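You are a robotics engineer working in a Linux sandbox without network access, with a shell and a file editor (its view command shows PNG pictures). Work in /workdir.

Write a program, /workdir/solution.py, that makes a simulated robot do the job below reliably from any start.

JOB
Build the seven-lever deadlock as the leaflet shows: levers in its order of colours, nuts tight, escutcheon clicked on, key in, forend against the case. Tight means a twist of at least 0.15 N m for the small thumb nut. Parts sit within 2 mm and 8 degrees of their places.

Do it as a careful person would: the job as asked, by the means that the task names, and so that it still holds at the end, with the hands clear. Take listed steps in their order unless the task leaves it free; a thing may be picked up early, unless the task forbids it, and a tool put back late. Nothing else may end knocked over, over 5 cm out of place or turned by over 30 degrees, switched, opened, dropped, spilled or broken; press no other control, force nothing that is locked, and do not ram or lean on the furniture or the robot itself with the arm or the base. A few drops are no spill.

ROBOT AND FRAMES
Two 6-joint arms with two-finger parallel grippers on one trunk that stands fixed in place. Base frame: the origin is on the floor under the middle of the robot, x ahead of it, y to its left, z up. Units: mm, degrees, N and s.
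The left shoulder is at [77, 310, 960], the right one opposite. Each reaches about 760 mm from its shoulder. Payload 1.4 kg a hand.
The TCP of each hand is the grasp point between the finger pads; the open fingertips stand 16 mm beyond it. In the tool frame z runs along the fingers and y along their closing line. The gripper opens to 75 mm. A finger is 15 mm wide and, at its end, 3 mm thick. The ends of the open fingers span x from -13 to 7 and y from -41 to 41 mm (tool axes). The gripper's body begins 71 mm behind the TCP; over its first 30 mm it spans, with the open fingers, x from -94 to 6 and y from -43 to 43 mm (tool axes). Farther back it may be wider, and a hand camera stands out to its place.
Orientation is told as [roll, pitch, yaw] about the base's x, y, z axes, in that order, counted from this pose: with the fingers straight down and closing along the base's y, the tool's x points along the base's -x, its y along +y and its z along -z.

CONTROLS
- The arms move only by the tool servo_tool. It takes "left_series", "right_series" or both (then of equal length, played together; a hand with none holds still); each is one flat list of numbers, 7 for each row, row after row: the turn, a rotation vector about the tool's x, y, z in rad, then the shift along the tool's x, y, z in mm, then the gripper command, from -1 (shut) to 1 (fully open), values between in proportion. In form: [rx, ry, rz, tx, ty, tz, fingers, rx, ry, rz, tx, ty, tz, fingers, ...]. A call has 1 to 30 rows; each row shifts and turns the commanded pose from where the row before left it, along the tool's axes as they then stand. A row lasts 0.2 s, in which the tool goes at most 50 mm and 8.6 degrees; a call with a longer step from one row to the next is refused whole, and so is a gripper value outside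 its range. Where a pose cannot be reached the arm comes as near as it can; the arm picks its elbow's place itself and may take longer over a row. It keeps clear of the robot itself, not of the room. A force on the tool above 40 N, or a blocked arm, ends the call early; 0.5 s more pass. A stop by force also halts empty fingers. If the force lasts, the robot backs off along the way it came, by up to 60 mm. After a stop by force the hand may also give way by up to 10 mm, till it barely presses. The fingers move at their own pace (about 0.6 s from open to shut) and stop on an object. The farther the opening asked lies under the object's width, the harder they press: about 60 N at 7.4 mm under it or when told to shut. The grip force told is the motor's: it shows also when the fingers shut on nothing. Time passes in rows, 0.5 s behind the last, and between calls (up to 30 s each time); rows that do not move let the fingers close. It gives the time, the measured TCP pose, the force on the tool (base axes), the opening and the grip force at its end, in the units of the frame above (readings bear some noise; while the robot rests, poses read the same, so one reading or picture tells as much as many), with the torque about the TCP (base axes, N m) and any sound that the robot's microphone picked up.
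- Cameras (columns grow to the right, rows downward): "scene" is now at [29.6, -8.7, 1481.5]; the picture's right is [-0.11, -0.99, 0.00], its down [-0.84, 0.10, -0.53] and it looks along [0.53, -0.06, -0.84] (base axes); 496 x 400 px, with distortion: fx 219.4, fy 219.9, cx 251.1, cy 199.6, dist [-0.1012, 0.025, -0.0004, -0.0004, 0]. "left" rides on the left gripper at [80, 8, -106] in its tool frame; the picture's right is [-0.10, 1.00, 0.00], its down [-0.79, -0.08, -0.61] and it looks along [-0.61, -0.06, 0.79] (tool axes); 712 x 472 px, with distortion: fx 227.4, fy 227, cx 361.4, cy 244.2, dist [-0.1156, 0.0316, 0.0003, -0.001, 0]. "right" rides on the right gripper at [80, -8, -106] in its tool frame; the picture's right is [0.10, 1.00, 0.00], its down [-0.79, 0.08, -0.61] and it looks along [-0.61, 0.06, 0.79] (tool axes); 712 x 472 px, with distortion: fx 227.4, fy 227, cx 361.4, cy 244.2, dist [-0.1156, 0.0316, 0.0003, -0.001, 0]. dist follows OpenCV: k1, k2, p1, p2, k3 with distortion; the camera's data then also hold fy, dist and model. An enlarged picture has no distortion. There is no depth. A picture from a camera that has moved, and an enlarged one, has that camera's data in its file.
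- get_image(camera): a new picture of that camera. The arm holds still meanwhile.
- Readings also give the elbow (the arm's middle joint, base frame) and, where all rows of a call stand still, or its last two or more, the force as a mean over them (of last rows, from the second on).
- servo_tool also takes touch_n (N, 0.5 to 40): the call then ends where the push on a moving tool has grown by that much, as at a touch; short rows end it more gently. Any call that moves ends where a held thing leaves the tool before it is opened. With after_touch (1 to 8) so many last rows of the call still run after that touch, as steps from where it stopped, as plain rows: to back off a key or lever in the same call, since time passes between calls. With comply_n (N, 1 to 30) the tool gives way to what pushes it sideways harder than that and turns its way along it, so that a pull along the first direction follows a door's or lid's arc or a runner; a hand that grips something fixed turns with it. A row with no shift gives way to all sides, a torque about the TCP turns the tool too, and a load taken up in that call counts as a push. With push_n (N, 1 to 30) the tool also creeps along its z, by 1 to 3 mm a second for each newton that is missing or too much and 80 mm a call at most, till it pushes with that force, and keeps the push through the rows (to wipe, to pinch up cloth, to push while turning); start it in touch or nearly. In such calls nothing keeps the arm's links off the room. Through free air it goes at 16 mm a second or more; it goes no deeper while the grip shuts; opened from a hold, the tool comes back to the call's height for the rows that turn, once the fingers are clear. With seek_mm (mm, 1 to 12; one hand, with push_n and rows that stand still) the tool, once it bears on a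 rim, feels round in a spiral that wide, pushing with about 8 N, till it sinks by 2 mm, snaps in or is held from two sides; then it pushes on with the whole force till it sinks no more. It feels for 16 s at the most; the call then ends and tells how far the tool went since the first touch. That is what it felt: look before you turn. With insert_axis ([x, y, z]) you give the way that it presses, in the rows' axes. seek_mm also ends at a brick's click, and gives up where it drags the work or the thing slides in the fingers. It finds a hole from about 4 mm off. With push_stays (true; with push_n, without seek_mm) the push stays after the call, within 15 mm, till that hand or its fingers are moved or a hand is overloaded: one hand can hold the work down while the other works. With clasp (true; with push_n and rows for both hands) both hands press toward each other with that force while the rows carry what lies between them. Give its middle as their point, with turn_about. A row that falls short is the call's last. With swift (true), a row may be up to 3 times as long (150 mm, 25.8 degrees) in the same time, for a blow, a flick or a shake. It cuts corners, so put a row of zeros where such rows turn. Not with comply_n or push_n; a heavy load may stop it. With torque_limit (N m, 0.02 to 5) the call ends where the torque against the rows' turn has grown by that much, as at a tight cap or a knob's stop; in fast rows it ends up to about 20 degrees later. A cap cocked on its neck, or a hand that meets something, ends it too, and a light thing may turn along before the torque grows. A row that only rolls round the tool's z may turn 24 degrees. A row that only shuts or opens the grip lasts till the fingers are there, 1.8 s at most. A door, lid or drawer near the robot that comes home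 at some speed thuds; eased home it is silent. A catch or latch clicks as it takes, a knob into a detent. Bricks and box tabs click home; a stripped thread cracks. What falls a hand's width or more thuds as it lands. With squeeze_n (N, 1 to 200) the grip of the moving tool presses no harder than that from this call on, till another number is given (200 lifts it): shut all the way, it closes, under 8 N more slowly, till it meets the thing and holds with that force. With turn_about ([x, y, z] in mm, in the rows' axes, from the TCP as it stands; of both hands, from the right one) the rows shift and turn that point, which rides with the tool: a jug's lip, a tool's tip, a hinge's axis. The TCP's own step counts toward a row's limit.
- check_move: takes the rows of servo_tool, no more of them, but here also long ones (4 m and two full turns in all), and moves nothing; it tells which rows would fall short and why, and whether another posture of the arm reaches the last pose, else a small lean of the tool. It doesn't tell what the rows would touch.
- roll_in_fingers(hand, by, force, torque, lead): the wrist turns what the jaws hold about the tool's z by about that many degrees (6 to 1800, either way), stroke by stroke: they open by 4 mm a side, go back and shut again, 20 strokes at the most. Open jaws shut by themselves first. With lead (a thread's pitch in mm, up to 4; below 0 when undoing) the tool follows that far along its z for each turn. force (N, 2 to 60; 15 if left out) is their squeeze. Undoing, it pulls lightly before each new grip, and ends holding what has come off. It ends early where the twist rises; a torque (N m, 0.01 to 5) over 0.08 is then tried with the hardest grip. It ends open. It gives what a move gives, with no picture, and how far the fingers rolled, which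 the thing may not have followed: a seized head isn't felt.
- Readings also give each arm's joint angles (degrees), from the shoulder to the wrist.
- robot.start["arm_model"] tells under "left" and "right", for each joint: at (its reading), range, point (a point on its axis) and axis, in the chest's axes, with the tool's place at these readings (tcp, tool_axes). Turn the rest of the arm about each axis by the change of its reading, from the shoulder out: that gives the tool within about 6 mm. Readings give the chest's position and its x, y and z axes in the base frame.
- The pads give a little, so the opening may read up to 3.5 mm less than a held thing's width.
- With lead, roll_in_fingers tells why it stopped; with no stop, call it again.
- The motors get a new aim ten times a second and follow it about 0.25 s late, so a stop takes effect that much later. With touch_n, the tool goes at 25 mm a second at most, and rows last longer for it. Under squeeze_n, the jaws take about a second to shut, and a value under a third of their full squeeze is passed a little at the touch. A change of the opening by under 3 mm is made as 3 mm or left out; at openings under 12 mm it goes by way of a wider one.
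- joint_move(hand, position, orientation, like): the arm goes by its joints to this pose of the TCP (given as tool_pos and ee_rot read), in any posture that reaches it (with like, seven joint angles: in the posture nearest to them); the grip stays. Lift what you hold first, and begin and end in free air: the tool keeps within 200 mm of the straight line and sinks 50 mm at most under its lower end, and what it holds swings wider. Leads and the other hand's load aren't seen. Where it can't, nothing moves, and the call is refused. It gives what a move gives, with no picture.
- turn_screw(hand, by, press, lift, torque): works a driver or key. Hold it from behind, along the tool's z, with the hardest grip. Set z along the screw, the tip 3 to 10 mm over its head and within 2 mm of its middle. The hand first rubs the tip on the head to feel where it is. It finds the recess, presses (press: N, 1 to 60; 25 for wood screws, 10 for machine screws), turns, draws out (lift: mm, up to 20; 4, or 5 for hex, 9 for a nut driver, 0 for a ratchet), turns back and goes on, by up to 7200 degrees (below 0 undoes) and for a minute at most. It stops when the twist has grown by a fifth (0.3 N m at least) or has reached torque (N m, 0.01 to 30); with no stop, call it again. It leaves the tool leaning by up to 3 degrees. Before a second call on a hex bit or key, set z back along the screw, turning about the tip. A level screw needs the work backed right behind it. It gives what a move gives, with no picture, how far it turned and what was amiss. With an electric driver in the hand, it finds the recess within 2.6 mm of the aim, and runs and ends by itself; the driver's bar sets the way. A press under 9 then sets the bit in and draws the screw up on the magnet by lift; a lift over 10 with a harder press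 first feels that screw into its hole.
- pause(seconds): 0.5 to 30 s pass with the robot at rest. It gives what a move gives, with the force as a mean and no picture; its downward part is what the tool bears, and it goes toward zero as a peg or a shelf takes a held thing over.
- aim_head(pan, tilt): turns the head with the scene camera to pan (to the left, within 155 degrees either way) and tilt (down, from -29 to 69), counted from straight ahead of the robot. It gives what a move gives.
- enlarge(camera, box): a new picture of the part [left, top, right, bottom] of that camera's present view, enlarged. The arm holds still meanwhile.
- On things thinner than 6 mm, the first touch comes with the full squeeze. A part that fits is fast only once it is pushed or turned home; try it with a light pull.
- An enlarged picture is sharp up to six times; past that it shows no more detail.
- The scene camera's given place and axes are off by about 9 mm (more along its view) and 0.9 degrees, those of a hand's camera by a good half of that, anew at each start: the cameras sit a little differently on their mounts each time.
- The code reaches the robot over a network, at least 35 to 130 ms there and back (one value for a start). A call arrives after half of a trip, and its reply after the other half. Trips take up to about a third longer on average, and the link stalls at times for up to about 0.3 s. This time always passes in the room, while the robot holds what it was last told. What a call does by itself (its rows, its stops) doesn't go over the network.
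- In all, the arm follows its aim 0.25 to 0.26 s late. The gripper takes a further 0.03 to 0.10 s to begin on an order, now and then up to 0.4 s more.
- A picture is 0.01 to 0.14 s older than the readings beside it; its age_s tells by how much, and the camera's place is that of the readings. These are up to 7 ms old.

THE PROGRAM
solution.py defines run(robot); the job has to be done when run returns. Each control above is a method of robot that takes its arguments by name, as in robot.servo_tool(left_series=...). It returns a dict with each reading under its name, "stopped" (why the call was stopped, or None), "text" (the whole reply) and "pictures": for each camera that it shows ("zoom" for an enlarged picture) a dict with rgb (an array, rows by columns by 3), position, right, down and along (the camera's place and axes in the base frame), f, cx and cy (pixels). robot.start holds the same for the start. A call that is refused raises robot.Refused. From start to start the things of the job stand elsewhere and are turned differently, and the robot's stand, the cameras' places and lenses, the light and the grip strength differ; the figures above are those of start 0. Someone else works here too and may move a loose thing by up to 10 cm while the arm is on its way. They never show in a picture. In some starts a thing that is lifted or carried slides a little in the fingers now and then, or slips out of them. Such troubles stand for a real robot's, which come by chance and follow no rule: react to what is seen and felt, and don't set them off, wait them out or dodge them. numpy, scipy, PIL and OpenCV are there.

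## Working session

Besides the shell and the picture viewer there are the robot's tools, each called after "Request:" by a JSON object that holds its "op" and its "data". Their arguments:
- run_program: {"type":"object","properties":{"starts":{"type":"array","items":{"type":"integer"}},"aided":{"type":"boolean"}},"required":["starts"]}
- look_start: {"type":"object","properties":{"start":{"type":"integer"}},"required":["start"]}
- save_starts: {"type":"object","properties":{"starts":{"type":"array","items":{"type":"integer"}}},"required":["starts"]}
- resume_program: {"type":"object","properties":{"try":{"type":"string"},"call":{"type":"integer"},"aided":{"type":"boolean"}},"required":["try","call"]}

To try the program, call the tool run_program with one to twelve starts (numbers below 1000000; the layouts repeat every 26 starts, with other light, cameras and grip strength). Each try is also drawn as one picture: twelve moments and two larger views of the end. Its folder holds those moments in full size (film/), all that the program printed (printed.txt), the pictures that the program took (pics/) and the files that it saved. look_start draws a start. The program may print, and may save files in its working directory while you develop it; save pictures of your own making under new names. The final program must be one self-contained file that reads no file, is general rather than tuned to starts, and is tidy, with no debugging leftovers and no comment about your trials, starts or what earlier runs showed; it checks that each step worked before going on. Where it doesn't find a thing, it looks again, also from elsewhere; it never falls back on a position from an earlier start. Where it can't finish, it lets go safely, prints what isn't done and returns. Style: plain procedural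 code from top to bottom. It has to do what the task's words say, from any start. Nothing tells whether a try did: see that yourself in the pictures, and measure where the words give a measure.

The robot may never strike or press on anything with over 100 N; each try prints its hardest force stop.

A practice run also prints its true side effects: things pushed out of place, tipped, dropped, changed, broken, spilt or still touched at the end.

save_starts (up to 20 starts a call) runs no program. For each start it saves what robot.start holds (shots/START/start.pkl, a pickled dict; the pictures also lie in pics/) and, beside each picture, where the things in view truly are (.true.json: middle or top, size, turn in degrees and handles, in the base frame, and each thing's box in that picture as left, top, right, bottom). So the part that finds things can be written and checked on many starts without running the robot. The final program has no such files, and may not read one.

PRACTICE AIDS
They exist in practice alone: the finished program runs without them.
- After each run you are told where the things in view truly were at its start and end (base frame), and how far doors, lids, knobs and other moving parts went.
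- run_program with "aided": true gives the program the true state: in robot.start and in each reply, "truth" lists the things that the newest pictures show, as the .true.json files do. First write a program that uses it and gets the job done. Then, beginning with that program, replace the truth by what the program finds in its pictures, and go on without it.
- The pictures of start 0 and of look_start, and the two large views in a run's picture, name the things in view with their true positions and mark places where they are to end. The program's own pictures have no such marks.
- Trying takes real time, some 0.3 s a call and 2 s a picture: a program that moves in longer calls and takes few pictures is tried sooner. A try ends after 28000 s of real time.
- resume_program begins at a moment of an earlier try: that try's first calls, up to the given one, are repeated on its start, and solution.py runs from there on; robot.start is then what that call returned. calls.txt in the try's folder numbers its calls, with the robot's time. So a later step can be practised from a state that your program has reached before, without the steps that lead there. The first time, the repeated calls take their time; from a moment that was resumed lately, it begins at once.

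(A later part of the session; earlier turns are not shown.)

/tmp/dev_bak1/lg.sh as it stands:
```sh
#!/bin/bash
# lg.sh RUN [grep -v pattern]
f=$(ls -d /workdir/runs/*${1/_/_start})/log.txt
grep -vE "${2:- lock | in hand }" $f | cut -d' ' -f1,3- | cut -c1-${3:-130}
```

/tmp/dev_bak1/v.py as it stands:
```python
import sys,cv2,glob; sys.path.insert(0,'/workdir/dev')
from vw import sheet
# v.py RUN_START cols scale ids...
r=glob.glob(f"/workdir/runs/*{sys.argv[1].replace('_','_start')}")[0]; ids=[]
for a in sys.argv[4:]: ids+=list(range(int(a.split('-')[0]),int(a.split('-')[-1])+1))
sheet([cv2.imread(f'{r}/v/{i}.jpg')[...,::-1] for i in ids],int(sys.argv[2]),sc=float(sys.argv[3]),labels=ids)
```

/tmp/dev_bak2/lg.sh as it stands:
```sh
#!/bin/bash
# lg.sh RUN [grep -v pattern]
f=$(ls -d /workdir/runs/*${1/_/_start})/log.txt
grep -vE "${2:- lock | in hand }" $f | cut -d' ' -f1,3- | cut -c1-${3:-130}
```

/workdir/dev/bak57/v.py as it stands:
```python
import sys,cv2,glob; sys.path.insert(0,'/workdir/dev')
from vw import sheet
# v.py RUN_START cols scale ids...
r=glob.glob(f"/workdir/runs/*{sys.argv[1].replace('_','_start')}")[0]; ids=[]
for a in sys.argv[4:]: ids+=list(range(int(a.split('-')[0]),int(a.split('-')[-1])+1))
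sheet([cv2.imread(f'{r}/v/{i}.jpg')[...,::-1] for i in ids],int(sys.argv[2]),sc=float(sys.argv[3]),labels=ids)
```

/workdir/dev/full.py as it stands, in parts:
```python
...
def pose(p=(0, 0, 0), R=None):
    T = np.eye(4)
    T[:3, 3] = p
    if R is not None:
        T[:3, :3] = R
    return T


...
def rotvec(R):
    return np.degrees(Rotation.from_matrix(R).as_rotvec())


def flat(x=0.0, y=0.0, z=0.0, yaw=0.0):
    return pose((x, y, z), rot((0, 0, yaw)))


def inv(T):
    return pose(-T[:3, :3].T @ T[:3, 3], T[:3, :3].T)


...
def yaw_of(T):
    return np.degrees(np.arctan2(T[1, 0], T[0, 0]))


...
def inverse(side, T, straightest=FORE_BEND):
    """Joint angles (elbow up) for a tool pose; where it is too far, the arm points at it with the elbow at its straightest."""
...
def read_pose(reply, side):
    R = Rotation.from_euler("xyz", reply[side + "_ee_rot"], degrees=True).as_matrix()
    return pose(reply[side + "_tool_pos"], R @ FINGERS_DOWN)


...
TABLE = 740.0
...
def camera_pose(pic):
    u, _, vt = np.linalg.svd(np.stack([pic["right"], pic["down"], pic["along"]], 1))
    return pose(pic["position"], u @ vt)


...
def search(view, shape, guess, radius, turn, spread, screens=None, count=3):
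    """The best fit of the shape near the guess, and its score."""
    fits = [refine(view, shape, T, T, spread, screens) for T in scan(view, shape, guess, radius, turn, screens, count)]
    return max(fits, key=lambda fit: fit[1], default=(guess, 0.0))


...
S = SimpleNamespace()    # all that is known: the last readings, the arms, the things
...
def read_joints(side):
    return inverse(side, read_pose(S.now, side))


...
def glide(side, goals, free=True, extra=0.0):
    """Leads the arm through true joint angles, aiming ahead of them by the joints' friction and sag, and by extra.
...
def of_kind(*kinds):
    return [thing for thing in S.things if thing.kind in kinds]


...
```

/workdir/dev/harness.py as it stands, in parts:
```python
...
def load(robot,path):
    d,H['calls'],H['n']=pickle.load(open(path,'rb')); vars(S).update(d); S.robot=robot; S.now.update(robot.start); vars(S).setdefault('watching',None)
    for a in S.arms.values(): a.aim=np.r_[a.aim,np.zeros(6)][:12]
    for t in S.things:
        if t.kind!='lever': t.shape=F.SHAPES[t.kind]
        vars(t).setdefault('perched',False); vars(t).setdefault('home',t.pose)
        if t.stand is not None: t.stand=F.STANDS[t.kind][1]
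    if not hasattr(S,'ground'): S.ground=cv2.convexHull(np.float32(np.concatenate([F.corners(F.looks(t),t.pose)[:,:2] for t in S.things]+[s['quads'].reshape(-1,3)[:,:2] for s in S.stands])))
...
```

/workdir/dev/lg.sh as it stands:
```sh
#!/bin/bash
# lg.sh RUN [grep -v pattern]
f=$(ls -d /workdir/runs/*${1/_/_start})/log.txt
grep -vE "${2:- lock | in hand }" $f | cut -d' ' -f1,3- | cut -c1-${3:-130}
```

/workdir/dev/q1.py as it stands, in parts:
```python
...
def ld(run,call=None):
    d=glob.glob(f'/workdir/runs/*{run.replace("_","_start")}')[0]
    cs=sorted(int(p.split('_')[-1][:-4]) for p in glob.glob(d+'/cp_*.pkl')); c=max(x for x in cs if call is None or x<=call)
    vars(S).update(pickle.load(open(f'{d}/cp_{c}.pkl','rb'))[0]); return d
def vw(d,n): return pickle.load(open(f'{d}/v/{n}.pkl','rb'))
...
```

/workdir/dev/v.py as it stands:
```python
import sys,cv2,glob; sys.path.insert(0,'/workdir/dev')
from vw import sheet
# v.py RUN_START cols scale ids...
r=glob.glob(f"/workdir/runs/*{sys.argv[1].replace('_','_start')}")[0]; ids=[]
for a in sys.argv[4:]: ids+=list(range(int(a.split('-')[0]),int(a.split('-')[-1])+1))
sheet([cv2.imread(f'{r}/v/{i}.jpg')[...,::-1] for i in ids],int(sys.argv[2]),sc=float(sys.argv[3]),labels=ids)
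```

```bash
cd /workdir/dev; awk '$1>=395 && $1<=440' ../runs/058_start61/glide.txt | sed 's/\.00//g; s/  */ /g' | cut -c1-230; sed -n 400,442p ../runs/058_start61/calls.txt | cut -c1-140
```

```text
396 l 22 C q [ 30 56 60 62 66 -82] sag [ 2.30 -3.70 -2.80 -0.20 0 0.10] err [ 0.15 0.16 -0.63 1.23 -0.58 0.46] lag [-0.29 0.22 0.31 -0.98 0.40 -0.72] mm [-4 -1.20 1.60] f [-6 2 -0]
398 l 22 F q [ 37 55 61 60 114 81] sag [ 2.20 -4.40 -3 -0.30 -0 0.10] err [-0.16 -0.06 0.05 0.14 0.05 -0.16] lag [ 0.30 0.44 -0.37 0.11 0.13 0.42] mm [ 0.20 1.70 0.30] f [-4 3 -0]
401 l 22 C q [ 30 56 60 62 66 -82] sag [ 2.20 -4.40 -3 -0.30 -0 0.10] err [-0.12 0.21 -0.73 1.35 -0.47 0.41] lag [-0.02 0.17 0.41 -1.10 0.29 -0.67] mm [-2.60 1 1.60] f [-7 2 1]
403 l 22 F q [ 37 55 61 60 114 81] sag [ 2.20 -4.10 -3 -0.30 0 0.10] err [ 0.05 -0.09 0.17 -0.26 -0.04 -0.04] lag [ 0.09 0.47 -0.49 0.51 0.22 0.30] mm [-0 -0.70 0] f [-5 5 -1]
406 l 16 C q [ 35 46 80 34 105 36] sag [ 2.20 -4.10 -3 -0.30 0 0.10] err [-0.38 0.40 0.42 -0.67 0.59 2.35] lag [ 0.24 -0.78 -0.10 0.42 -0.77 -2.61] mm [ 2.20 2.80 -4.70] f [ 2 -2 0]
407 l 2 C q [ 35 46 80 34 105 36] sag [ 2.20 -4.10 -3 -0.30 0 0.10] err [-0.06 -0.07 0.16 -0.12 0.15 0.04] lag [-0.08 -0.31 0.16 -0.13 -0.33 -0.30] mm [ 0.30 0.90 -0.10] f [ 0 -1 -0]
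410 l 12 F q [ 37 55 60 61 114 80] sag [ 2 -4.20 -4.60 -0.20 -0.10 0.30] err [-0.12 -0.08 -0.70 0.73 -0.21 -0.55] lag [ 0.26 0.46 0.38 -0.48 0.39 0.81] mm [ 0.50 0.20 3.60] f [-2 2 1]
415 l 16 C q [ 36 49 73 43 112 56] sag [ 0.10 -4.70 -11.30 0 0.50 -0] err [ 0.43 4.11 -7.27 8.92 8.17 23.62] lag [ 0 0 0 0 0 0] mm [ 9.40 3 -2.10] f [-2 2 1]
416 l 2 C q [ 36 50 72 43 112 56] sag [ 0.10 -4.70 -11.30 0 0.50 -0] err [ 0.12 0.58 -0.88 0.31 0.37 0.15] lag [-0.26 -0.96 1.20 -0.56 -0.55 -0.41] mm [ 1.80 -1.30 -0.60] f [-2 2 1]
419 l 8 F q [ 37 57 58 61 115 81] sag [ -3.60 -4.60 -11.60 -0.30 1.10 -0.20] err [-0.11 1.39 -2.61 0.75 1.31 0.28] lag [ 0.25 -1.01 2.29 -0.50 -1.37 -0.02] mm [ 8.30 -0.20 0.70] f [-4 5 2]
424 l 16 C q [ 35 46 79 35 104 35] sag [-15 -3.10 -11.80 -0.10 3.60 -0.60] err [ 0.06 0.64 -0.33 0.59 0.37 2.55] lag [-0.20 -1.02 0.65 -0.84 -0.55 -2.81] mm [-1.50 -0.20 -4] f [ 6 -5 1]
425 l 2 C q [ 35 46 79 36 104 35] sag [-15 -3.10 -11.80 -0.10 3.60 -0.60] err [ 0.04 0.07 -0.07 0.12 -0.02 0.16] lag [-0.18 -0.45 0.39 -0.37 -0.16 -0.42] mm [-0.50 -0.30 -0.30] f [ 1 0 2]
428 l 7 F q [ 36 47 78 43 100 35] sag [-15 -3.10 -11.80 -0.10 3.60 -0.60] err [ 0.51 2.33 0.51 2.62 -3.98 0.08] lag [-0.39 -0.94 -0.38 -0.88 2 -0.02] mm [-25 -1.70 -23.10] f [ 1 1 0]
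430 l 3 F q [ 36 49 75 48 96 35] sag [-15 -3.10 -11.80 -0.10 3.60 -0.60] err [ 0.73 2.84 0.24 2.15 -4.15 0.06] lag [-0.54 -1.39 0.13 -1.04 1.82 -0.06] mm [-25.10 -4.20 -23.20] f [-2 1 0]
433 l 23 F q [-24 -3 116 75 93 -25] sag [-15 -3.10 -11.80 -0.10 3.60 -0.60] err [ 0.99 -0.24 8.08 -0.82 2.60 0.51] lag [-0.37 0.08 -3.95 0.27 -1.20 0.01] mm [-31.20 -10.30 -26.80] f [ 0 2 1]
435 l 3 F q [-24 -4 121 76 95 -24] sag [-15 -3.10 -11.80 -0.10 3.60 -0.60] err [ 0.45 -0.47 8.48 -1.79 2.10 0.30] lag [-0.43 0.11 -4.32 0.84 -1.17 -0.35] mm [-31.20 -9 -25] f [-1 1 -0]
438 l 7 F q [-25 -3 115 74 93 -25] sag [-15 -3.10 -11.80 -0.10 3.60 -0.60] err [ 0.55 -0.03 7.95 -1.02 2.96 -0.21] lag [-0.24 -0.04 -3.86 0.26 -1.16 0.03] mm [-31.10 -7 -27] f [ 0 0 -0]
440 l 3 F q [-24 -4 121 76 95 -25] sag [-15 -3.10 -11.80 -0.10 3.60 -0.60] err [ 0.43 -0.19 8.39 -1.75 2.17 0.17] lag [-0.35 -0.15 -4.02 0.77 -1.15 -0.30] mm [-31.10 -8.80 -25.40] f [ 1 1 1]
400 919.8 s servo_tool
401 924.9 s servo_tool
402 925.9 s servo_tool
403 930.9 s servo_tool
404 931.1 s enlarge
405 933.0 s servo_tool
406 936.8 s servo_tool
407 937.8 s servo_tool
408 938.7 s servo_tool
409 939.0 s enlarge
410 943.0 s servo_tool
411 947.0 s servo_tool
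412 951.0 s servo_tool
413 955.2 s servo_tool
414 956.2 s servo_tool
415 958.5 s servo_tool
416 959.5 s servo_tool
417 960.5 s servo_tool
418 960.7 s enlarge
419 963.9 s servo_tool
420 967.9 s servo_tool
421 971.9 s servo_tool
422 975.9 s servo_tool
423 977.3 s servo_tool
424 981.1 s servo_tool
425 982.1 s servo_tool
426 983.2 s servo_tool
427 985.2 s servo_tool
428 986.3 s servo_tool
429 988.2 s servo_tool
430 989.2 s servo_tool
431 990.0 s joint_move
432 995.4 s servo_tool
433 996.4 s servo_tool
434 997.6 s servo_tool
435 998.6 s servo_tool
436 999.5 s joint_move
437 1001.6 s servo_tool
438 1002.7 s servo_tool
439 1003.9 s servo_tool
440 1004.9 s servo_tool
441 1005.8 s joint_move
442 1007.9 s servo_tool
```

```bash
cd /workdir/dev; ./lg.sh 58_61 'xxx' 130 | tail -32; python3 v.py 58_61 3 0.7 108 109 110 111
```

```text
363 v101 nut 0.73 (0.72 0.73 0.73 0.72 0.15 0.21 0.22 0.22)
363 v101 height 1.91 (171.00)
369 v102 lock 0.61 [0.8 -0.5 0.2|-0.0 0.0 0.0]
369 v102 nut 0.74 (0.73 0.74 0.73 0.72 0.14 0.23 0.24 0.20)
369 v102 height 1.47 (13.00)
374 v103 lock 0.60 [-0.3 -0.6 0.2|-0.0 -0.0 0.1]
374 v103 nut 0.74 (0.73 0.74 0.74 0.12 0.16 0.22 0.23 0.22)
374 v103 height 1.28 (-143.00)
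379 v104 lock 0.60 [0.6 -1.0 -0.2|-0.1 0.1 -0.4]
379 v104 nut 0.73 (0.72 0.73 0.71 0.13 0.15 0.27 0.18 0.17)
379 v104 height 0.85 (58.00)
384 v105 lock 0.61 [-0.4 1.3 0.1|0.1 -0.1 0.4]
384 v105 nut 0.72 (0.72 0.71 0.70 0.17 0.23 0.25 0.19 0.17)
384 v105 height 0.32 (-99.00)
389 v106 lock 0.61 [0.3 -0.3 0.1|0.0 -0.0 -0.1]
389 v106 nut 0.76 (0.76 0.76 0.75 0.18 0.21 0.22 0.21 0.19)
389 v106 height 0.10 (154.00)
394 v107 lock 0.61 [0.2 0.4 0.1|-0.0 0.0 -0.1]
394 v107 nut 0.74 (0.74 0.73 0.73 0.16 0.24 0.26 0.19 0.08)
394 v107 height 0.08 (154.00)
399 v108 lock 0.62 [-0.8 0.0 -0.1|-0.0 -0.0 0.1]
399 v108 nut 0.75 (0.75 0.75 0.73 0.17 0.25 0.26 0.19 0.07)
399 v108 height 0.08 (154.00)
404 v109 lock 0.61 [0.8 -1.0 0.0|0.1 -0.0 -0.3]
406 v109 nip 2.73 0.34 19.50 (130.00)
409 v110 lock 0.59 [-3.5 6.5 -4.9|-0.6 -0.1 0.6]
415 v110 ! servo_tool stopped in row 9 (left hand): the held thing left the tool; the commanded pose is now the measured one 
415 v110 nip 23.43 0.07 0.00 (130.00)
418 v111 lock 0.61 [3.5 -3.5 2.7|0.1 0.1 -0.3]
424 v111 nip 2.39 0.45 19.50 (128.00)
428 v111 CHECKPOINT nut real 1110
428 v111 plan nut right [0.4 0.0 19.0|0.0 180.0 0.0] 0.00 0.00 38.50 None
```

View /workdir/pics/m.png

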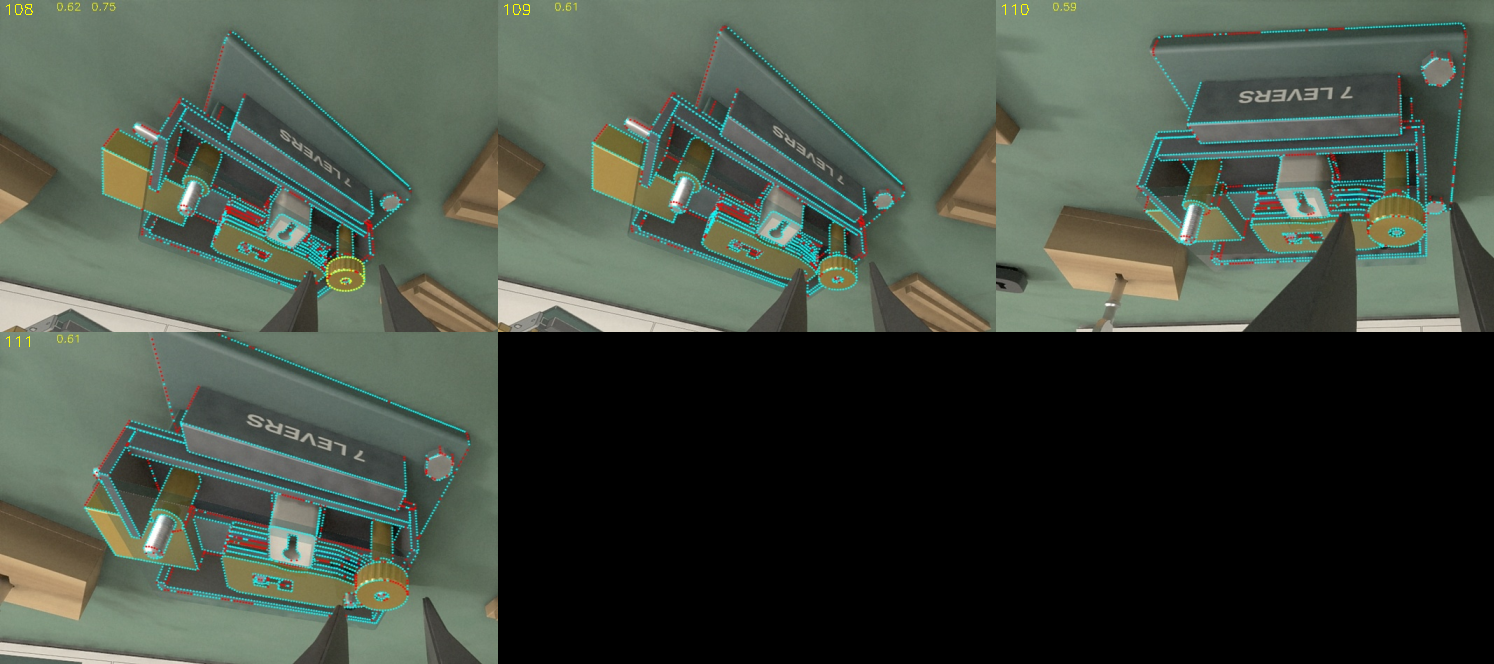

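```bash
cd /workdir/dev; sed -n 283,315p look.py; cat q1.py; cat > e5.py <<'E'
import glob,pickle,sys,re,json
import numpy as np
from full import *
np.set_printoptions(precision=1,suppress=True,linewidth=200,floatmode='fixed',sign=' ')
for r in sorted(glob.glob('/workdir/runs/05[278]_start*')):
    cps=sorted(glob.glob(r+'/cp_*.pkl'),key=lambda p:int(p.split('_')[-1][:-4]))
    if not cps: continue
    d=pickle.load(open(cps[0],'rb'))[0]; c=[t for t in d['things'] if t.kind=='case'][0].pose
    e=c[:2,3]-(np.round((c[:2,3]-(35,45))/50)*50+(35,45))
    print(r[-11:].ljust(11),e,f'{yaw_of(c)+90: .1f}',*[a.usual for a in d['arms'].values()])
E
python3 e5.py
```

```text
            shot = SimpleNamespace(side=side, q=read_joints(side), thing=thing, view=view, hide=screens(view, []))
            if not add_sight(shot):
                unmatched.append(shot)
    for shot in unmatched:
        add_sight(shot)
    for side in S.arms:
        if sum(name == side for name, *_ in sights) < 2:
            raise Stuck(f"the {side} hand's camera does not find the case")


def near(point, without=None):
    return [t for t in S.things if t is not without and t is not S.held and np.linalg.norm(t.pose[:2, 3] - point[:2]) < 170]


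def place_hand(side, T):
    """Takes it that the hand truly is at T."""
    S.arms[side].offset = inverse(side, T) - read_joints(side)


def least_score(thing):
    """The share of a thing's outline that has to be found: less for the clear cover."""
    return 0.38 if thing.kind == "cover" else 0.45


def shown_share(view, shape, T, hide):
    """How much of a shape's outline lies in the view and is not hidden."""
    return len(outline(view, shape, T, hide)[0]) / (len(outline(view, shape, T, margin=-1e4)[0]) + 1)


def take_bearings(view, thing, point):
    """Corrects where a hand's view of a thing was taken from, by the lock, a stand or a part on one near the point; False where none shows."""
    shapes = [placed(lock_shape(), of_kind("case")[0].pose), *[shape for shape in S.stands if len(shape["ends"])]]
    shapes += [placed(looks(t), t.pose) for t in S.things if t.stand is not None and t is not thing]
import pickle,sys,numpy as np,full as F,glob
from full import S,SimpleNamespace as NS
np.set_printoptions(precision=1,suppress=True,linewidth=200)
F.note=lambda *a:None
def ld(run,call=None):
    d=glob.glob(f'/workdir/runs/*{run.replace("_","_start")}')[0]
    cs=sorted(int(p.split('_')[-1][:-4]) for p in glob.glob(d+'/cp_*.pkl')); c=max(x for x in cs if call is None or x<=call)
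    vars(S).update(pickle.load(open(f'{d}/cp_{c}.pkl','rb'))[0]); return d
def vw(d,n): return pickle.load(open(f'{d}/v/{n}.pkl','rb'))
if __name__=='__main__':
    d=ld('28_11',300); v=vw(d,79); T=v['pose']@F.inv(S.arms['left'].mount)
    t=[t for t in S.order if not t.built][0]; maps=F.height_maps(t)
    print(F.inv(F.of_kind('case')[0].pose)@T)
    print([(s,round(F.hand_room(maps,F.shifted(T,(0,0,-0.5)),23.5+s,'tight'),2)) for s in (0,3,4.5,6.5,9.5,13.5)])
    for run in ('28_10','28_2'):
        ld(run); t=[t for t in S.order if not t.built][0]; print(run,t.kind,t.pose[:3,3],F.yaw_of(t.pose),{s:a.usual for s,a in S.arms.items()})
        maps=(F.height_maps(),F.height_maps(t)); rows=[]
        for side in F.SIGN:
            for g in F.grips_of(t):
                T=t.pose@g.pose; q=np.array([F.inverse(side,P) for P in (T,F.shifted(T,(0,0,F.HOVER)))])
                jr=min(F.joint_room(q),F.joint_room(q-S.arms[side].usual))
                op=g.width+9; room=min(F.hand_room(maps[0],T,op,'near'),F.hand_room(maps[1],T,g.width,'tight'))
                rows.append((min(jr-4,room,0 if F.clear_of_trunk(side,T,op) else -5),side,F.rotvec(g.pose[:3,:3]),g.pose[:3,3],F.tilt_of(T@F.pose(R=F.FINGERS_DOWN)),jr,room,F.clear_of_trunk(side,T,op),F.seat_cost(side,g,t,maps[1])[0],q[0]))
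        for r in sorted(rows,key=lambda r:-r[0])[:7]: print('  ',*[f'{a:.1f}' if isinstance(a,float) else a for a in r])
052_start53 [-11.0  -4.2] -1.2 [ 2.1 -0.2  0.8  0.0  2.2 -3.5] [-1.1  0.3  0.8  4.0  1.3  2.5]
052_start54 [-4.6 -6.5] -1.0 [ 0.4  0.4 -0.2  0.0 -1.5 -1.5] [-0.9 -0.2  0.9  1.4  0.5 -3.1]
052_start57 [-1.2 14.2]  1.8 [-1.7 -0.3  1.1  0.9  1.3 -0.4] [ 1.9 -0.4  0.6 -3.4 -0.7 -2.0]
052_start58 [ 5.5 -3.9] -0.6 [-0.6  0.4 -0.4 -0.7 -1.9  0.9] [-0.9 -0.1  0.4 -0.7 -1.1 -0.3]
052_start59 [-3.1  4.6]  1.1 [-1.4  0.1  0.9  1.3 -0.6 -0.7] [ 1.3 -0.0  0.2 -0.7  1.3  2.2]
052_start60 [-2.7 -0.2] -0.5 [ 0.1 -0.2  0.4  0.1  0.4  1.5] [-0.7  0.2  0.4  1.1 -1.2  0.7]
052_start62 [-0.8 -5.7] -0.3 [-0.4  0.1  0.3 -0.1 -1.6  1.9] [-0.1 -0.2  0.1  0.3  0.9 -0.3]
052_start63 [ 7.4  8.4]  1.4 [-1.3  0.1  0.5 -0.1  0.8 -0.6] [ 1.6 -0.4  0.4 -3.6  0.7  1.2]
052_start64 [-11.1   1.6] -0.1 [ 0.1  0.3  0.2  2.6  1.3 -1.0] [ 0.3 -0.4  1.2  1.5  0.0  0.3]
052_start65 [-4.0  4.1]  0.4 [-0.6  0.2 -0.0  1.5 -0.3 -2.3] [-0.4  0.7 -0.2  1.3 -0.5  3.4]
052_start66 [  5.1  19.5]  2.4 [-3.5  1.0 -0.5  3.9 -1.4 -1.2] [ 2.5 -0.8  1.4 -6.4 -0.0 -1.1]
052_start68 [-7.6 -1.8] -0.3 [ 0.0 -0.1  0.6  1.0 -0.5 -1.6] [-0.7  1.4 -1.8  4.7  0.4  1.1]
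057_start26 [ -0.7 -12.4] -1.4 [ 1.9 -1.1  1.4 -3.0  1.0 -1.6] [-1.3 -0.3  0.9  1.4  1.3  0.7]
057_start30 [ 7.0  3.2]  0.2 [ 0.1 -0.3  0.5 -1.9  1.5  0.3] [ 0.3 -0.1  0.4 -2.3  0.8  3.3]
057_start31 [-1.7 14.5]  2.1 [-1.8 -0.1  0.8  1.3  1.2 -0.4] [ 1.9 -0.3  0.6 -3.5 -0.6 -2.7]
057_start33 [-6.0  8.5]  1.7 [-1.6 -0.3  1.6  1.4 -0.5 -0.2] [ 1.8  0.0  0.1 -0.6  1.1  3.1]
057_start35 [ 0.1 -4.3] -0.5 [-0.2 -1.8  4.5 -9.5 -0.5  4.1] [-0.5 -0.1  0.0  0.3 -0.7 -0.9]
057_start39 [-7.5  5.9]  0.0 [-0.2 -0.0  0.1  2.1  0.8 -3.1] [-0.6  0.5  0.4  1.9 -2.0  3.2]
057_start41 [-7.6 -0.2] -0.3 [-0.7 -0.1  0.4  1.4 -1.2  1.1] [-0.6 -0.4  1.5  0.7 -1.6 -2.0]
057_start44 [-7.1 -4.3] -0.4 [ 0.7  0.1  0.1  1.0  0.4 -2.2] [-0.6 -0.1  0.7  1.0 -0.8 -4.3]
057_start45 [-7.2 -0.8] -0.6 [ 0.0  0.2  0.2  1.7  0.2 -1.2] [-0.4 -0.2  0.8  1.4 -0.7 -2.7]
057_start80 [-6.2 -7.5] -1.2 [ 0.7  0.5 -0.4  0.3 -1.4 -1.5] [-0.6 -0.6  1.7  1.0  0.8 -3.9]
058_start26 [ -0.3 -11.3] -1.3 [ 1.7 -0.9  1.2 -2.9  0.9 -1.6] [-0.8 -0.3  1.1  1.1  1.8  0.5]
058_start27 [-12.8  -4.9] -1.2 [ 2.5 -0.3  1.0 -0.1  2.3 -3.7] [-1.1 -0.1  1.6  3.5  1.2  2.6]
058_start32 [ 2.9 -5.4] -0.6 [-0.3  0.4 -0.4 -0.5 -1.9  1.2] [-0.8 -0.3  0.5 -0.3 -1.1 -0.8]
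058_start38 [-10.6   0.3]  0.1 [ 0.4  0.0  0.5  2.2  1.5 -1.3] [ 0.2 -0.5  1.2  1.8  0.3  0.4]
058_start40 [  5.4  15.9]  1.6 [-3.2  1.3 -1.0  3.8 -1.7 -1.4] [ 2.2 -0.7  1.3 -6.0  0.1 -0.5]
058_start43 [-5.3 -6.2] -0.7 [ 1.4 -0.1  0.4 -0.7  1.6  0.7] [-0.8 -0.4  1.2  0.8  0.0 -1.4]
058_start52 [  0.9 -11.1] -1.4 [ 1.7 -0.7  0.9 -2.8  1.1 -1.4] [-1.3  0.1  0.6  1.1  1.3  0.2]
058_start55 [-12.1   5.1]  0.9 [-0.7 -0.1  1.4  2.4 -0.2 -2.4] [ 0.4 -0.1  1.0  0.8 -0.8  0.6]
058_start56 [ 8.1  0.6] -0.0 [ 0.3 -0.4  0.5 -2.2  1.5 -0.1] [ 0.0 -0.3  0.6 -2.3  0.8  3.0]
058_start61 [ 4.7 -4.8] -0.5 [  0.2  -2.3   4.9 -10.0   0.4   4.5] [-0.8 -0.1  0.3 -0.5 -0.4 -1.4]
058_start67 [-4.5  2.2]  0.3 [-1.1 -0.3  0.7  0.9 -1.0  1.3] [-0.4  0.1  0.4  1.4 -1.2 -1.6]
```

```bash
cd /workdir/dev; ls ../runs/058_start61/pics | head -12; ls ../runs/058_start61/pics | wc -l; ls ../runs/058_start61/v | wc -l; cat ../runs/058_start61/pics/$(ls ../runs/058_start61/pics | grep json | tail -1); cat k1.py; ./lg.sh 58_61 xxx 100 | head -14
```

```text
000_left.json
000_left.png
000_right.json
000_right.png
000_scene.json
000_scene.png
007_scene.json
007_scene.png
008_zoom.json
008_zoom.png
009_zoom.json
009_zoom.png
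258
222
{"position": [367.2, 12.1, 878.1], "right": [-0.2543, 0.9554, 0.1502], "down": [0.5286, 0.0071, 0.8488], "along": [0.8099, 0.2953, -0.5068], "f": 437.4, "cx": 563.9, "cy": 446.3, "age_s": 0.073}import sys; sys.path.insert(0,'/workdir/dev')
from dbg import *
import pickle
from scipy.optimize import least_squares
par,Ts=pickle.load(open('/workdir/dev/case3.pkl','rb'))
P=pics('006_start4'); Q=pics('007_start4')
E=[P[i] for i in pickle.load(open('/workdir/dev/caseT.pkl','rb'))]+[Q[i] for i in list(range(19,29))+[46,47,48,49,50]]
D=[]
for e,T in zip(E,Ts):
    s=e['cam']; q=np.delete(e['r'][s+'_joint angles'],2); v=make_view(e['pic'])
    D.append((s,q,inv(read_pose(e['r'],s))@v['pose'],T))
print(D[0][2],D[3][2],D[8][2])
def sag(s,q):
    el,jo,ce,T=links(s,q); a=np.radians(-SIGN[s]*q[0]); u=np.array([np.cos(a),np.sin(a),0]); sh=np.array([60,300*SIGN[s],960])+20*u
    g=apply(T,(0,0,-100))
    ax4=np.cross([-u[1],u[0],0],(ce-jo)/74)
    return np.array([0,(0.5*(el-sh)+0.5*(jo-sh)+(g-sh))@u/500,((g-el)+0.5*(jo-el))@u/500,(g-jo)@u/200,-SIGN[s]*np.cross(g-ce,(0,0,-1))@ax4/200,0])
def res(x,use_sag,show=False):
    W=flat(x[0],x[1],740,x[2]); r=[]
    for s,q,M,T in D:
        k=3+(s=='right')*12; dq=x[k:k+6]; dm=x[k+6:k+12]
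        C=forward(s,q+dq+use_sag*x[27:33]*sag(s,q))@M@pose(dm[3:],rot(dm[:3]))
        X=C@T; e=np.r_[X[:3,3]+X[:3,:3]@(0,0,40)-apply(W,(0,0,40)),rotvec(X[:3,:3]@W[:3,:3].T)]
        if show: print(s,q,e)
        r+=list(e/[1,1,1,.4,.4,.4])
    return np.r_[r,x[3:27]/np.tile([1.5]*6+[.6]*3+[4]*3,2),x[27:]/1.0]
for u in(0,1):
    x=least_squares(res,np.r_[437,-3,-90,np.zeros(30)],args=(u,)).x; r=res(x,u,u)
    print(x[:3],x[3:15],x[15:27],x[27:],np.sqrt((r[:-30].reshape(-1,6)**2).mean(0))*[1,1,1,.4,.4,.4],sep='\n')
33 v8 sight left case True
35 v9 sight left case True
38 v10 sight left case True
40 v11 sight left lever True
42 v12 sight left lever True
45 v13 sight right case True
47 v14 sight right case True
50 v15 sight right case True
52 v16 sight right slide True
54 v17 sight right key True
54 v17 CHECKPOINT ready real 207
54 v17 plan guide right [-0.0 -2.5 28.8|-118.1 118.1 17.7] 0.68 0.00 34 None
56 v18 locate guide (0.93 0.72) [-0.5 2.9 -2.0|0.1 -0.1 -0.5]
58 v18 at grip [0.4 -0.3 -0.1|-0.0 0.1 0.2]
```

```bash
cd /workdir/dev; cat > k3.py <<'E'
import json,sys
from q1 import *
from full import *
def data(run):
    d=ld(run); case=of_kind('case')[0].pose; true=flat(*(np.round((case[:2,3]-(35,45))/50)*50+(35,45)),TABLE,-90)
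    js={}
    for p in glob.glob(d+'/pics/*_zoom.json'):
        j=json.load(open(p)); js[int(p.split('/')[-1].split('_')[0])]=j
    calls=sorted(js); D=[]
    for l in open(d+'/log.txt'):
        w=l.split()
        if len(w)>4 and w[3]=='lock' and float(w[4])>.45:
            v=vw(d,int(w[2][1:])); c=int(w[0])
            if c not in js or abs(js[c]['f']-v['f'])>.2: continue
            D.append((v['name'],c,camera_pose(js[c]),true@inv(case)@v['pose']))
    return d,D
if __name__=='__main__':
  for run in sys.argv[2:]:
    d,D=data(run); side=sys.argv[1]
    st=pickle.load(open('/workdir/shots/0/start.pkl','rb')); M0=inv(read_pose(st,side))@camera_pose(st['pictures'][side])
    E=[(c,inverse(side,R@inv(M0)),T) for s,c,R,T in D if s==side]
    keep=[]
    for e in E:
        if all(np.abs(e[1]-k[1]).max()>1.5 for k in keep): keep.append(e)
    M=S.arms[side].mount; print(run,len(E),len(keep),'mount vs nominal',(inv(M0)@M)[:3,3],rotvec((inv(M0)@M)[:3,:3]),'tool frame',M[:3,3]-M0[:3,3],rotvec(M[:3,:3]@M0[:3,:3].T),'usual',S.arms[side].usual)
    for c,q,T in keep: print(c,q.round(),inverse(side,T@inv(M))-q)
E
python3 k3.py left 58_61 57_35
```

```text
58_61 0 0 mount vs nominal [4.8 4.  5.2] [ 0.5  0.1 -0.4] tool frame [-6.8  4.2  1.7] [ 0.1  0.5 -0.4] usual [  0.2  -2.3   4.9 -10.    0.4   4.5]
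57_35 0 0 mount vs nominal [-4.9 -5.4  1.2] [-0.4  0.4 -0.1] tool frame [ 4.  -4.6  4.2] [-0.2 -0.4 -0.3] usual [-0.2 -1.8  4.5 -9.5 -0.5  4.1]
```

```bash
cd /workdir/dev; ls ../runs/058_start61/pics | grep json | tail -5; grep ' lock ' ../runs/058_start61/log.txt | tail -3 | cut -c1-40; python3 -c "
from q1 import *
print(vw('/workdir/runs/058_start61',111)['f'],vw('/workdir/runs/058_start61',110)['f'])"
```

```text
442_zoom.json
448_zoom.json
453_zoom.json
458_zoom.json
468_zoom.json
404 931s v109 lock 0.61 [0.8 -1.0 0.0|0.
409 939s v110 lock 0.59 [-3.5 6.5 -4.9|-
418 960s v111 lock 0.61 [3.5 -3.5 2.7|0.
437.4 557.7
```

```bash
cd /workdir/dev; python3 - <<'E'
s=open('k3.py').read()
s=s.replace("""            if c not in js or abs(js[c]['f']-v['f'])>.2: continue
            D.append((v['name'],c,camera_pose(js[c]),""","""            j=js[calls[len(calls)-1-(NV-int(w[2][1:]))]]
            if abs(j['f']-v['f'])>.2: continue
            D.append((v['name'],c,camera_pose(j),""").replace("calls=sorted(js);","NV=len(glob.glob(d+'/v/*.pkl')); calls=sorted(js);")
open('k3.py','w').write(s)
E
python3 k3.py left 58_61 57_35
```

```text
58_61 48 15 mount vs nominal [4.8 4.  5.2] [ 0.5  0.1 -0.4] tool frame [-6.8  4.2  1.7] [ 0.1  0.5 -0.4] usual [  0.2  -2.3   4.9 -10.    0.4   4.5]
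109 [ 35.  63.  45.  64. 100.  29.] [ -0.2  -4.5   9.9 -12.8   0.3   4.3]
113 [ 35.  64.  46.  63. 100.  29.] [  0.   -4.4   9.7 -12.7   0.2   4.3]
147 [ 36.  56.  60.  52. 103.  29.] [  0.3  -4.7   9.3 -11.9   0.4   4.5]
149 [ 36.  58.  59.  51. 103.  29.] [  0.5  -4.7   9.3 -12.    0.3   4.5]
159 [ 36.  56.  57.  55. 103.  30.] [  0.4  -4.8   9.5 -12.1   0.4   4.5]
171 [ 37.  56.  61.  51. 105.  29.] [  0.4  -4.7   9.4 -11.9   0.4   4.6]
173 [ 37.  57.  61.  49. 105.  29.] [  0.6  -4.6   9.3 -11.8   0.3   4.5]
182 [ 36.  56.  57.  53. 105.  29.] [  0.5  -4.8   9.6 -12.    0.5   4.5]
196 [ 36.  57.  59.  51. 105.  29.] [  0.5  -4.6   9.3 -12.    0.3   4.5]
205 [ 36.  56.  56.  55. 105.  29.] [  0.5  -4.7   9.6 -12.2   0.4   4.5]
311 [ 37.  56.  53.  74. 113.  76.] [  0.3  -4.5   9.1 -11.6   0.2   4.9]
318 [ 37.  58.  55.  71. 114.  77.] [  0.4  -4.1   8.4 -11.    0.2   4.9]
369 [ 36.  57.  57.  70. 114.  77.] [  0.3  -4.1   8.3 -10.9   0.    4.8]
409 [ 34.  48.  75.  44. 105.  31.] [  1.2  -5.1   9.  -11.1   0.7   5. ]
418 [ 34.  53.  66.  53. 112.  52.] [  0.6  -4.8   9.  -11.4   0.5   4.8]
57_35 61 21 mount vs nominal [-4.9 -5.4  1.2] [-0.4  0.4 -0.1] tool frame [ 4.  -4.6  4.2] [-0.2 -0.4 -0.3] usual [-0.2 -1.8  4.5 -9.5 -0.5  4.1]
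109 [ 38.  58.  52.  58. 104.  31.] [  0.1  -4.4   9.  -11.8  -0.6   3.9]
111 [ 38.  60.  50.  58. 104.  31.] [  0.1  -4.5   9.6 -12.3  -0.6   3.8]
120 [ 38.  61.  46.  61. 104.  31.] [ -0.1  -4.7  10.  -12.7  -0.6   3.7]
132 [ 36.  63.  46.  65. 101.  30.] [ -0.5  -3.8   8.4 -11.5  -0.8   3.7]
134 [ 36.  64.  45.  65. 102.  30.] [ -0.2  -3.8   8.6 -11.8  -0.8   3.7]
145 [ 36.  63.  43.  67. 101.  29.] [ -0.3  -3.9   8.9 -12.1  -0.7   3.6]
160 [ 38.  55.  61.  52. 106.  30.] [  0.2  -4.4   8.5 -11.1  -0.7   4.1]
162 [ 37.  58.  59.  51. 106.  30.] [  0.2  -4.3   8.7 -11.5  -0.6   3.9]
168 [ 37.  59.  57.  53. 107.  31.] [  0.3  -4.5   9.  -11.7  -0.7   3.9]
175 [ 37.  56.  58.  54. 106.  31.] [  0.3  -4.4   8.9 -11.5  -0.6   3.9]
213 [ 37.  58.  57.  53. 106.  29.] [  0.2  -4.2   8.6 -11.4  -0.7   3.9]
224 [ 37.  57.  54.  57. 106.  30.] [ -0.   -4.5   9.1 -11.7  -0.7   3.8]
248 [ 37.  56.  56.  55. 106.  31.] [  0.2  -4.6   9.2 -11.7  -0.6   3.9]
263 [ 37.  59.  55.  55. 106.  31.] [  0.   -4.3   8.9 -11.7  -0.9   3.8]
269 [ 37.  57.  52.  59. 106.  31.] [ -0.1  -4.4   9.  -11.8  -0.7   3.8]
282 [ 37.  56.  59.  53. 106.  30.] [  0.1  -4.4   8.7 -11.3  -0.7   4. ]
336 [ 35.  56.  53.  74. 107.  75.] [ -0.1  -4.2   8.4 -11.4  -0.6   3.9]
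344 [ 34.  58.  53.  73. 107.  75.] [ -0.   -4.2   8.5 -11.6  -0.7   3.8]
440 [ 33.  54.  63.  56. 100.  30.] [  0.4  -4.5   8.8 -11.4  -0.4   4.1]
668 [ -7.  35.  83.  72.  51. -99.] [-1.5 -5.4  8.6 -9.9 -0.5  1.3]
695 [  4.  41.  58.  77.  52. -80.] [ -1.2  -4.5   8.1 -10.3  -0.5   2.5]
```

```bash
cd /workdir/dev; python3 - <<'E'
from k3 import *
for p in sorted(glob.glob('/workdir/shots/*/start.pkl'))[:4]:
    st=pickle.load(open(p,'rb')); M0=inv(read_pose(st,'left'))@camera_pose(st['pictures']['left']); print(p,M0[:3,3],rotvec(M0[:3,:3]))
for c in (54,120,200,290,308,428):
    d=ld('58_61',c); print(c,S.arms['left'].offset,read_joints('left'),S.now['left_joint angles'],of_kind('case')[0].pose[:3,3])
d,D=data('58_61')
for s,c,R,T in D:
    if c in(311,404,409,418): print(c,R[:3,3],T[:3,3],rotvec(T[:3,:3]@R[:3,:3].T))
E
```

```text
/workdir/shots/0/start.pkl [  79.5    7.8 -107.5] [-28.4 -31.4  91.8]
/workdir/shots/1/start.pkl [  79.7    7.9 -107.6] [-28.5 -31.4  91.8]
/workdir/shots/10/start.pkl [  78.7    7.9 -107. ] [-28.4 -31.3  91.9]
/workdir/shots/11/start.pkl [  79.9    8.  -107.3] [-28.4 -31.4  91.8]
54 [  0.2  -2.3   4.9 -10.    0.4   4.5] [-25.   -1.1 103.   85.3  89.9 -29.7] [-25.1, -1.1, 0.0, 103.0, 85.3, 89.9, -29.8] [489.7  -9.8 740. ]
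120 [  0.1  -2.1   5.3 -10.6   0.2   3.9] [35.  62.8 43.9 65.8 99.5 28.9] [35.0, 62.8, 0.0, 43.9, 65.8, 99.5, 29.0] [489.7  -9.8 740. ]
200 [  0.6  -2.9   6.1 -10.5   0.3   4.1] [ 36.4  55.9  57.7  53.2 104.7  29.4] [36.4, 55.9, 0.0, 57.5, 53.3, 104.7, 29.4] [489.7  -9.8 740. ]
290 [  0.2  -2.3   4.9 -10.    0.4   4.5] [-25.3  -0.9 102.4  85.8  89.6 -29.5] [-25.3, -0.9, 0.0, 102.4, 85.8, 89.6, -29.5] [489.7  -9.8 740. ]
308 [  0.2  -2.3   4.9 -10.    0.4   4.5] [-25.3  -0.9 102.4  85.8  89.6 -29.5] [-25.3, -0.9, 0.0, 102.4, 85.8, 89.6, -29.5] [489.7  -9.8 740. ]
428 [  0.7  -3.2   6.2 -10.2   0.4   4.3] [35.3 49.7 71.5 52.9 99.7 30.8] [35.3, 49.7, 0.0, 71.5, 52.9, 99.7, 30.7] [489.7  -9.8 740. ]
311 [366.  -33.  909.4] [378.2 -38.5 902. ] [-5.7 -7.1  4.5]
404 [369.4 -32.9 885.2] [381.1 -38.6 878.9] [-5.8 -6.9  4.3]
409 [351.3  52.  883.6] [351.7  41.2 877.1] [-5.7 -6.   4. ]
418 [367.2  12.1 878.1] [374.5   5.1 872. ] [-5.9 -6.7  4.1]
```

```bash
cd /workdir/dev; grep -h ' locate ' ../runs/058_start61/log.txt ../runs/057_start35/log.txt | cut -d' ' -f3- | cut -c1-80 | grep lever; python3 - <<'E'
import glob,re,numpy as np
np.set_printoptions(precision=1,suppress=True,linewidth=200)
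for r in sorted(glob.glob('/workdir/runs/058*')):
    out=[]
    for s in 'lr':
        a=np.array([[float(x) for x in re.search(r'sag \[([^\]]*)\]',l)[1].split()] for l in open(r+'/glide.txt') if l.split()[1]==s]); out+=[np.median(a,0)[:3],np.abs(a).max(0)]
    print(r[-2:],*out)
E
```

```text
v30 locate lever (0.77) [-8.8 0.0 -10.3|-0.7 -0.1 2.0]
v31 locate lever (0.38) [-0.9 -3.0 -7.2|-0.2 0.2 2.3]
v32 locate lever (0.80) [-0.2 -0.2 -10.5|-0.4 -0.1 0.3]
v38 locate lever (0.65) [-5.4 0.0 -11.4|-0.7 -0.1 2.6]
v42 locate lever (0.83) [1.3 0.4 -1.2|-0.9 -0.4 0.3]
v48 locate lever (0.27) [0.8 -4.6 -3.9|-0.0 -0.1 2.3]
v49 locate lever (0.66) [-0.2 2.0 -11.9|-0.5 -0.1 1.9]
v55 locate lever (0.74) [1.3 1.2 -1.2|-0.4 -0.1 0.7]
v61 locate lever (0.63) [-10.5 -0.4 -10.1|-0.7 0.0 2.6]
v62 locate lever (0.71) [-0.3 -1.1 -9.3|-0.7 0.0 0.3]
v68 locate lever (0.72) [2.1 3.0 -1.3|-0.4 -0.1 0.9]
v74 locate lever (0.72) [2.2 1.2 -2.1|-0.4 -0.1 0.7]
v38 locate lever (0.22) [-8.7 -6.7 -2.3|0.0 -0.1 3.4]
v39 locate lever (0.80) [-11.6 0.9 -12.2|-0.3 -0.1 2.8]
v40 locate lever (0.51) [1.2 0.2 -10.8|-0.4 -0.1 0.0]
v46 locate lever (0.22) [-8.1 -5.3 -4.9|-0.2 0.2 1.3]
v47 locate lever (0.67) [-6.2 2.3 -12.7|-0.3 -0.1 3.4]
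v48 locate lever (0.18) [-2.8 -7.0 -3.1|0.0 0.0 -4.3]
v49 locate lever (0.75) [-0.4 -0.1 -12.6|-0.3 -0.2 0.2]
v57 locate lever (0.27) [1.7 -7.4 -1.2|-0.1 0.0 3.0]
v58 locate lever (0.69) [-0.9 6.0 -12.5|-0.3 -0.1 2.8]
v59 locate lever (0.15) [-2.0 -9.3 -1.0|-0.0 -0.0 0.3]
v60 locate lever (0.81) [0.1 -0.7 -12.8|-0.3 -0.3 -0.3]
v66 locate lever (0.73) [-1.9 1.0 -4.1|0.2 -0.1 1.6]
v73 locate lever (0.18) [-10.1 -9.1 -0.2|0.1 -0.1 4.3]
v74 locate lever (0.67) [-13.8 0.1 -12.5|-0.3 -0.1 3.3]
v75 locate lever (0.21) [-2.5 -10.4 0.8|0.3 0.0 -1.9]
v76 locate lever (0.77) [1.2 0.1 -11.7|-0.4 -0.1 -0.1]
v82 locate lever (0.72) [-1.9 2.8 -3.5|0.2 -0.2 1.8]
v88 locate lever (0.73) [-2.0 0.4 -3.8|0.1 -0.2 3.1]
26 [ 1.1 -0.5  0.1] [2.8 1.7 3.  0.4 0.6 0.4] [ 3.8 -0.7  0.4] [12.2  5.8  5.3  0.5  1.4  0.3]
27 [ 0.5 -0.5  0.7] [3.2 2.1 2.3 0.2 0.4 0.5] [-0.1 -0.5  1.1] [4.5 3.  4.4 0.4 1.  0.4]
29 [ 0.8 -0.2  0.1] [1.5 0.9 1.4 0.2 0.3 0.3] [-0.1 -0.6  0. ] [1.1 1.4 1.7 0.2 0.3 0.2]
32 [ 1.1 -0.2  1.6] [2.3 1.5 2.8 0.4 0.4 0.3] [-0.5  0.1  1.1] [5.4 2.6 3.8 0.5 1.1 0.3]
38 [ 2.8 -0.4  2.8] [5.7 4.5 7.8 0.7 0.4 0.4] [0.8 1.1 0.8] [4.7 4.9 4.3 0.5 1.  0.4]
40 [ 0.6 -1.8  0.3] [2.5 4.1 2.6 0.5 0.4 0.3] [0.9 0.3 0.9] [4.  3.4 6.8 0.5 0.8 0.4]
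43 [ 0.8 -0.6  1. ] [2.2 2.8 4.3 0.3 0.5 0.2] [0.4 0.7 1.6] [5.  3.  7.  0.3 0.8 0.4]
52 [ 1.9 -0.3 -1.5] [4.1 2.2 4.2 0.7 0.4 0.5] [-0.2  0.3  2.4] [2.7 2.5 7.4 0.5 1.  0.2]
55 [ 0.1 -0.4  2.4] [2.5 1.5 4.4 0.4 0.3 0.3] [-0.2 -0.5  1. ] [5.  3.2 4.5 0.6 1.1 0.3]
56 [0.9 0.1 1.5] [3.9 1.7 3.1 0.3 0.5 0.3] [0.5 1.4 1.9] [4.3 4.1 5.6 0.6 0.5 0.3]
61 [ 1.4 -1.4  0.3] [15.   4.7 11.8  0.3  3.6  0.6] [-0.1  1.4  0.9] [1.9 2.5 2.2 0.6 0.4 0.2]
67 [ 1.8 -0.1  1.5] [3.6 9.  7.8 0.9 0.7 0.5] [-2.5  1.   0.6] [6.7 6.2 5.1 0.3 0.7 0.3]
```

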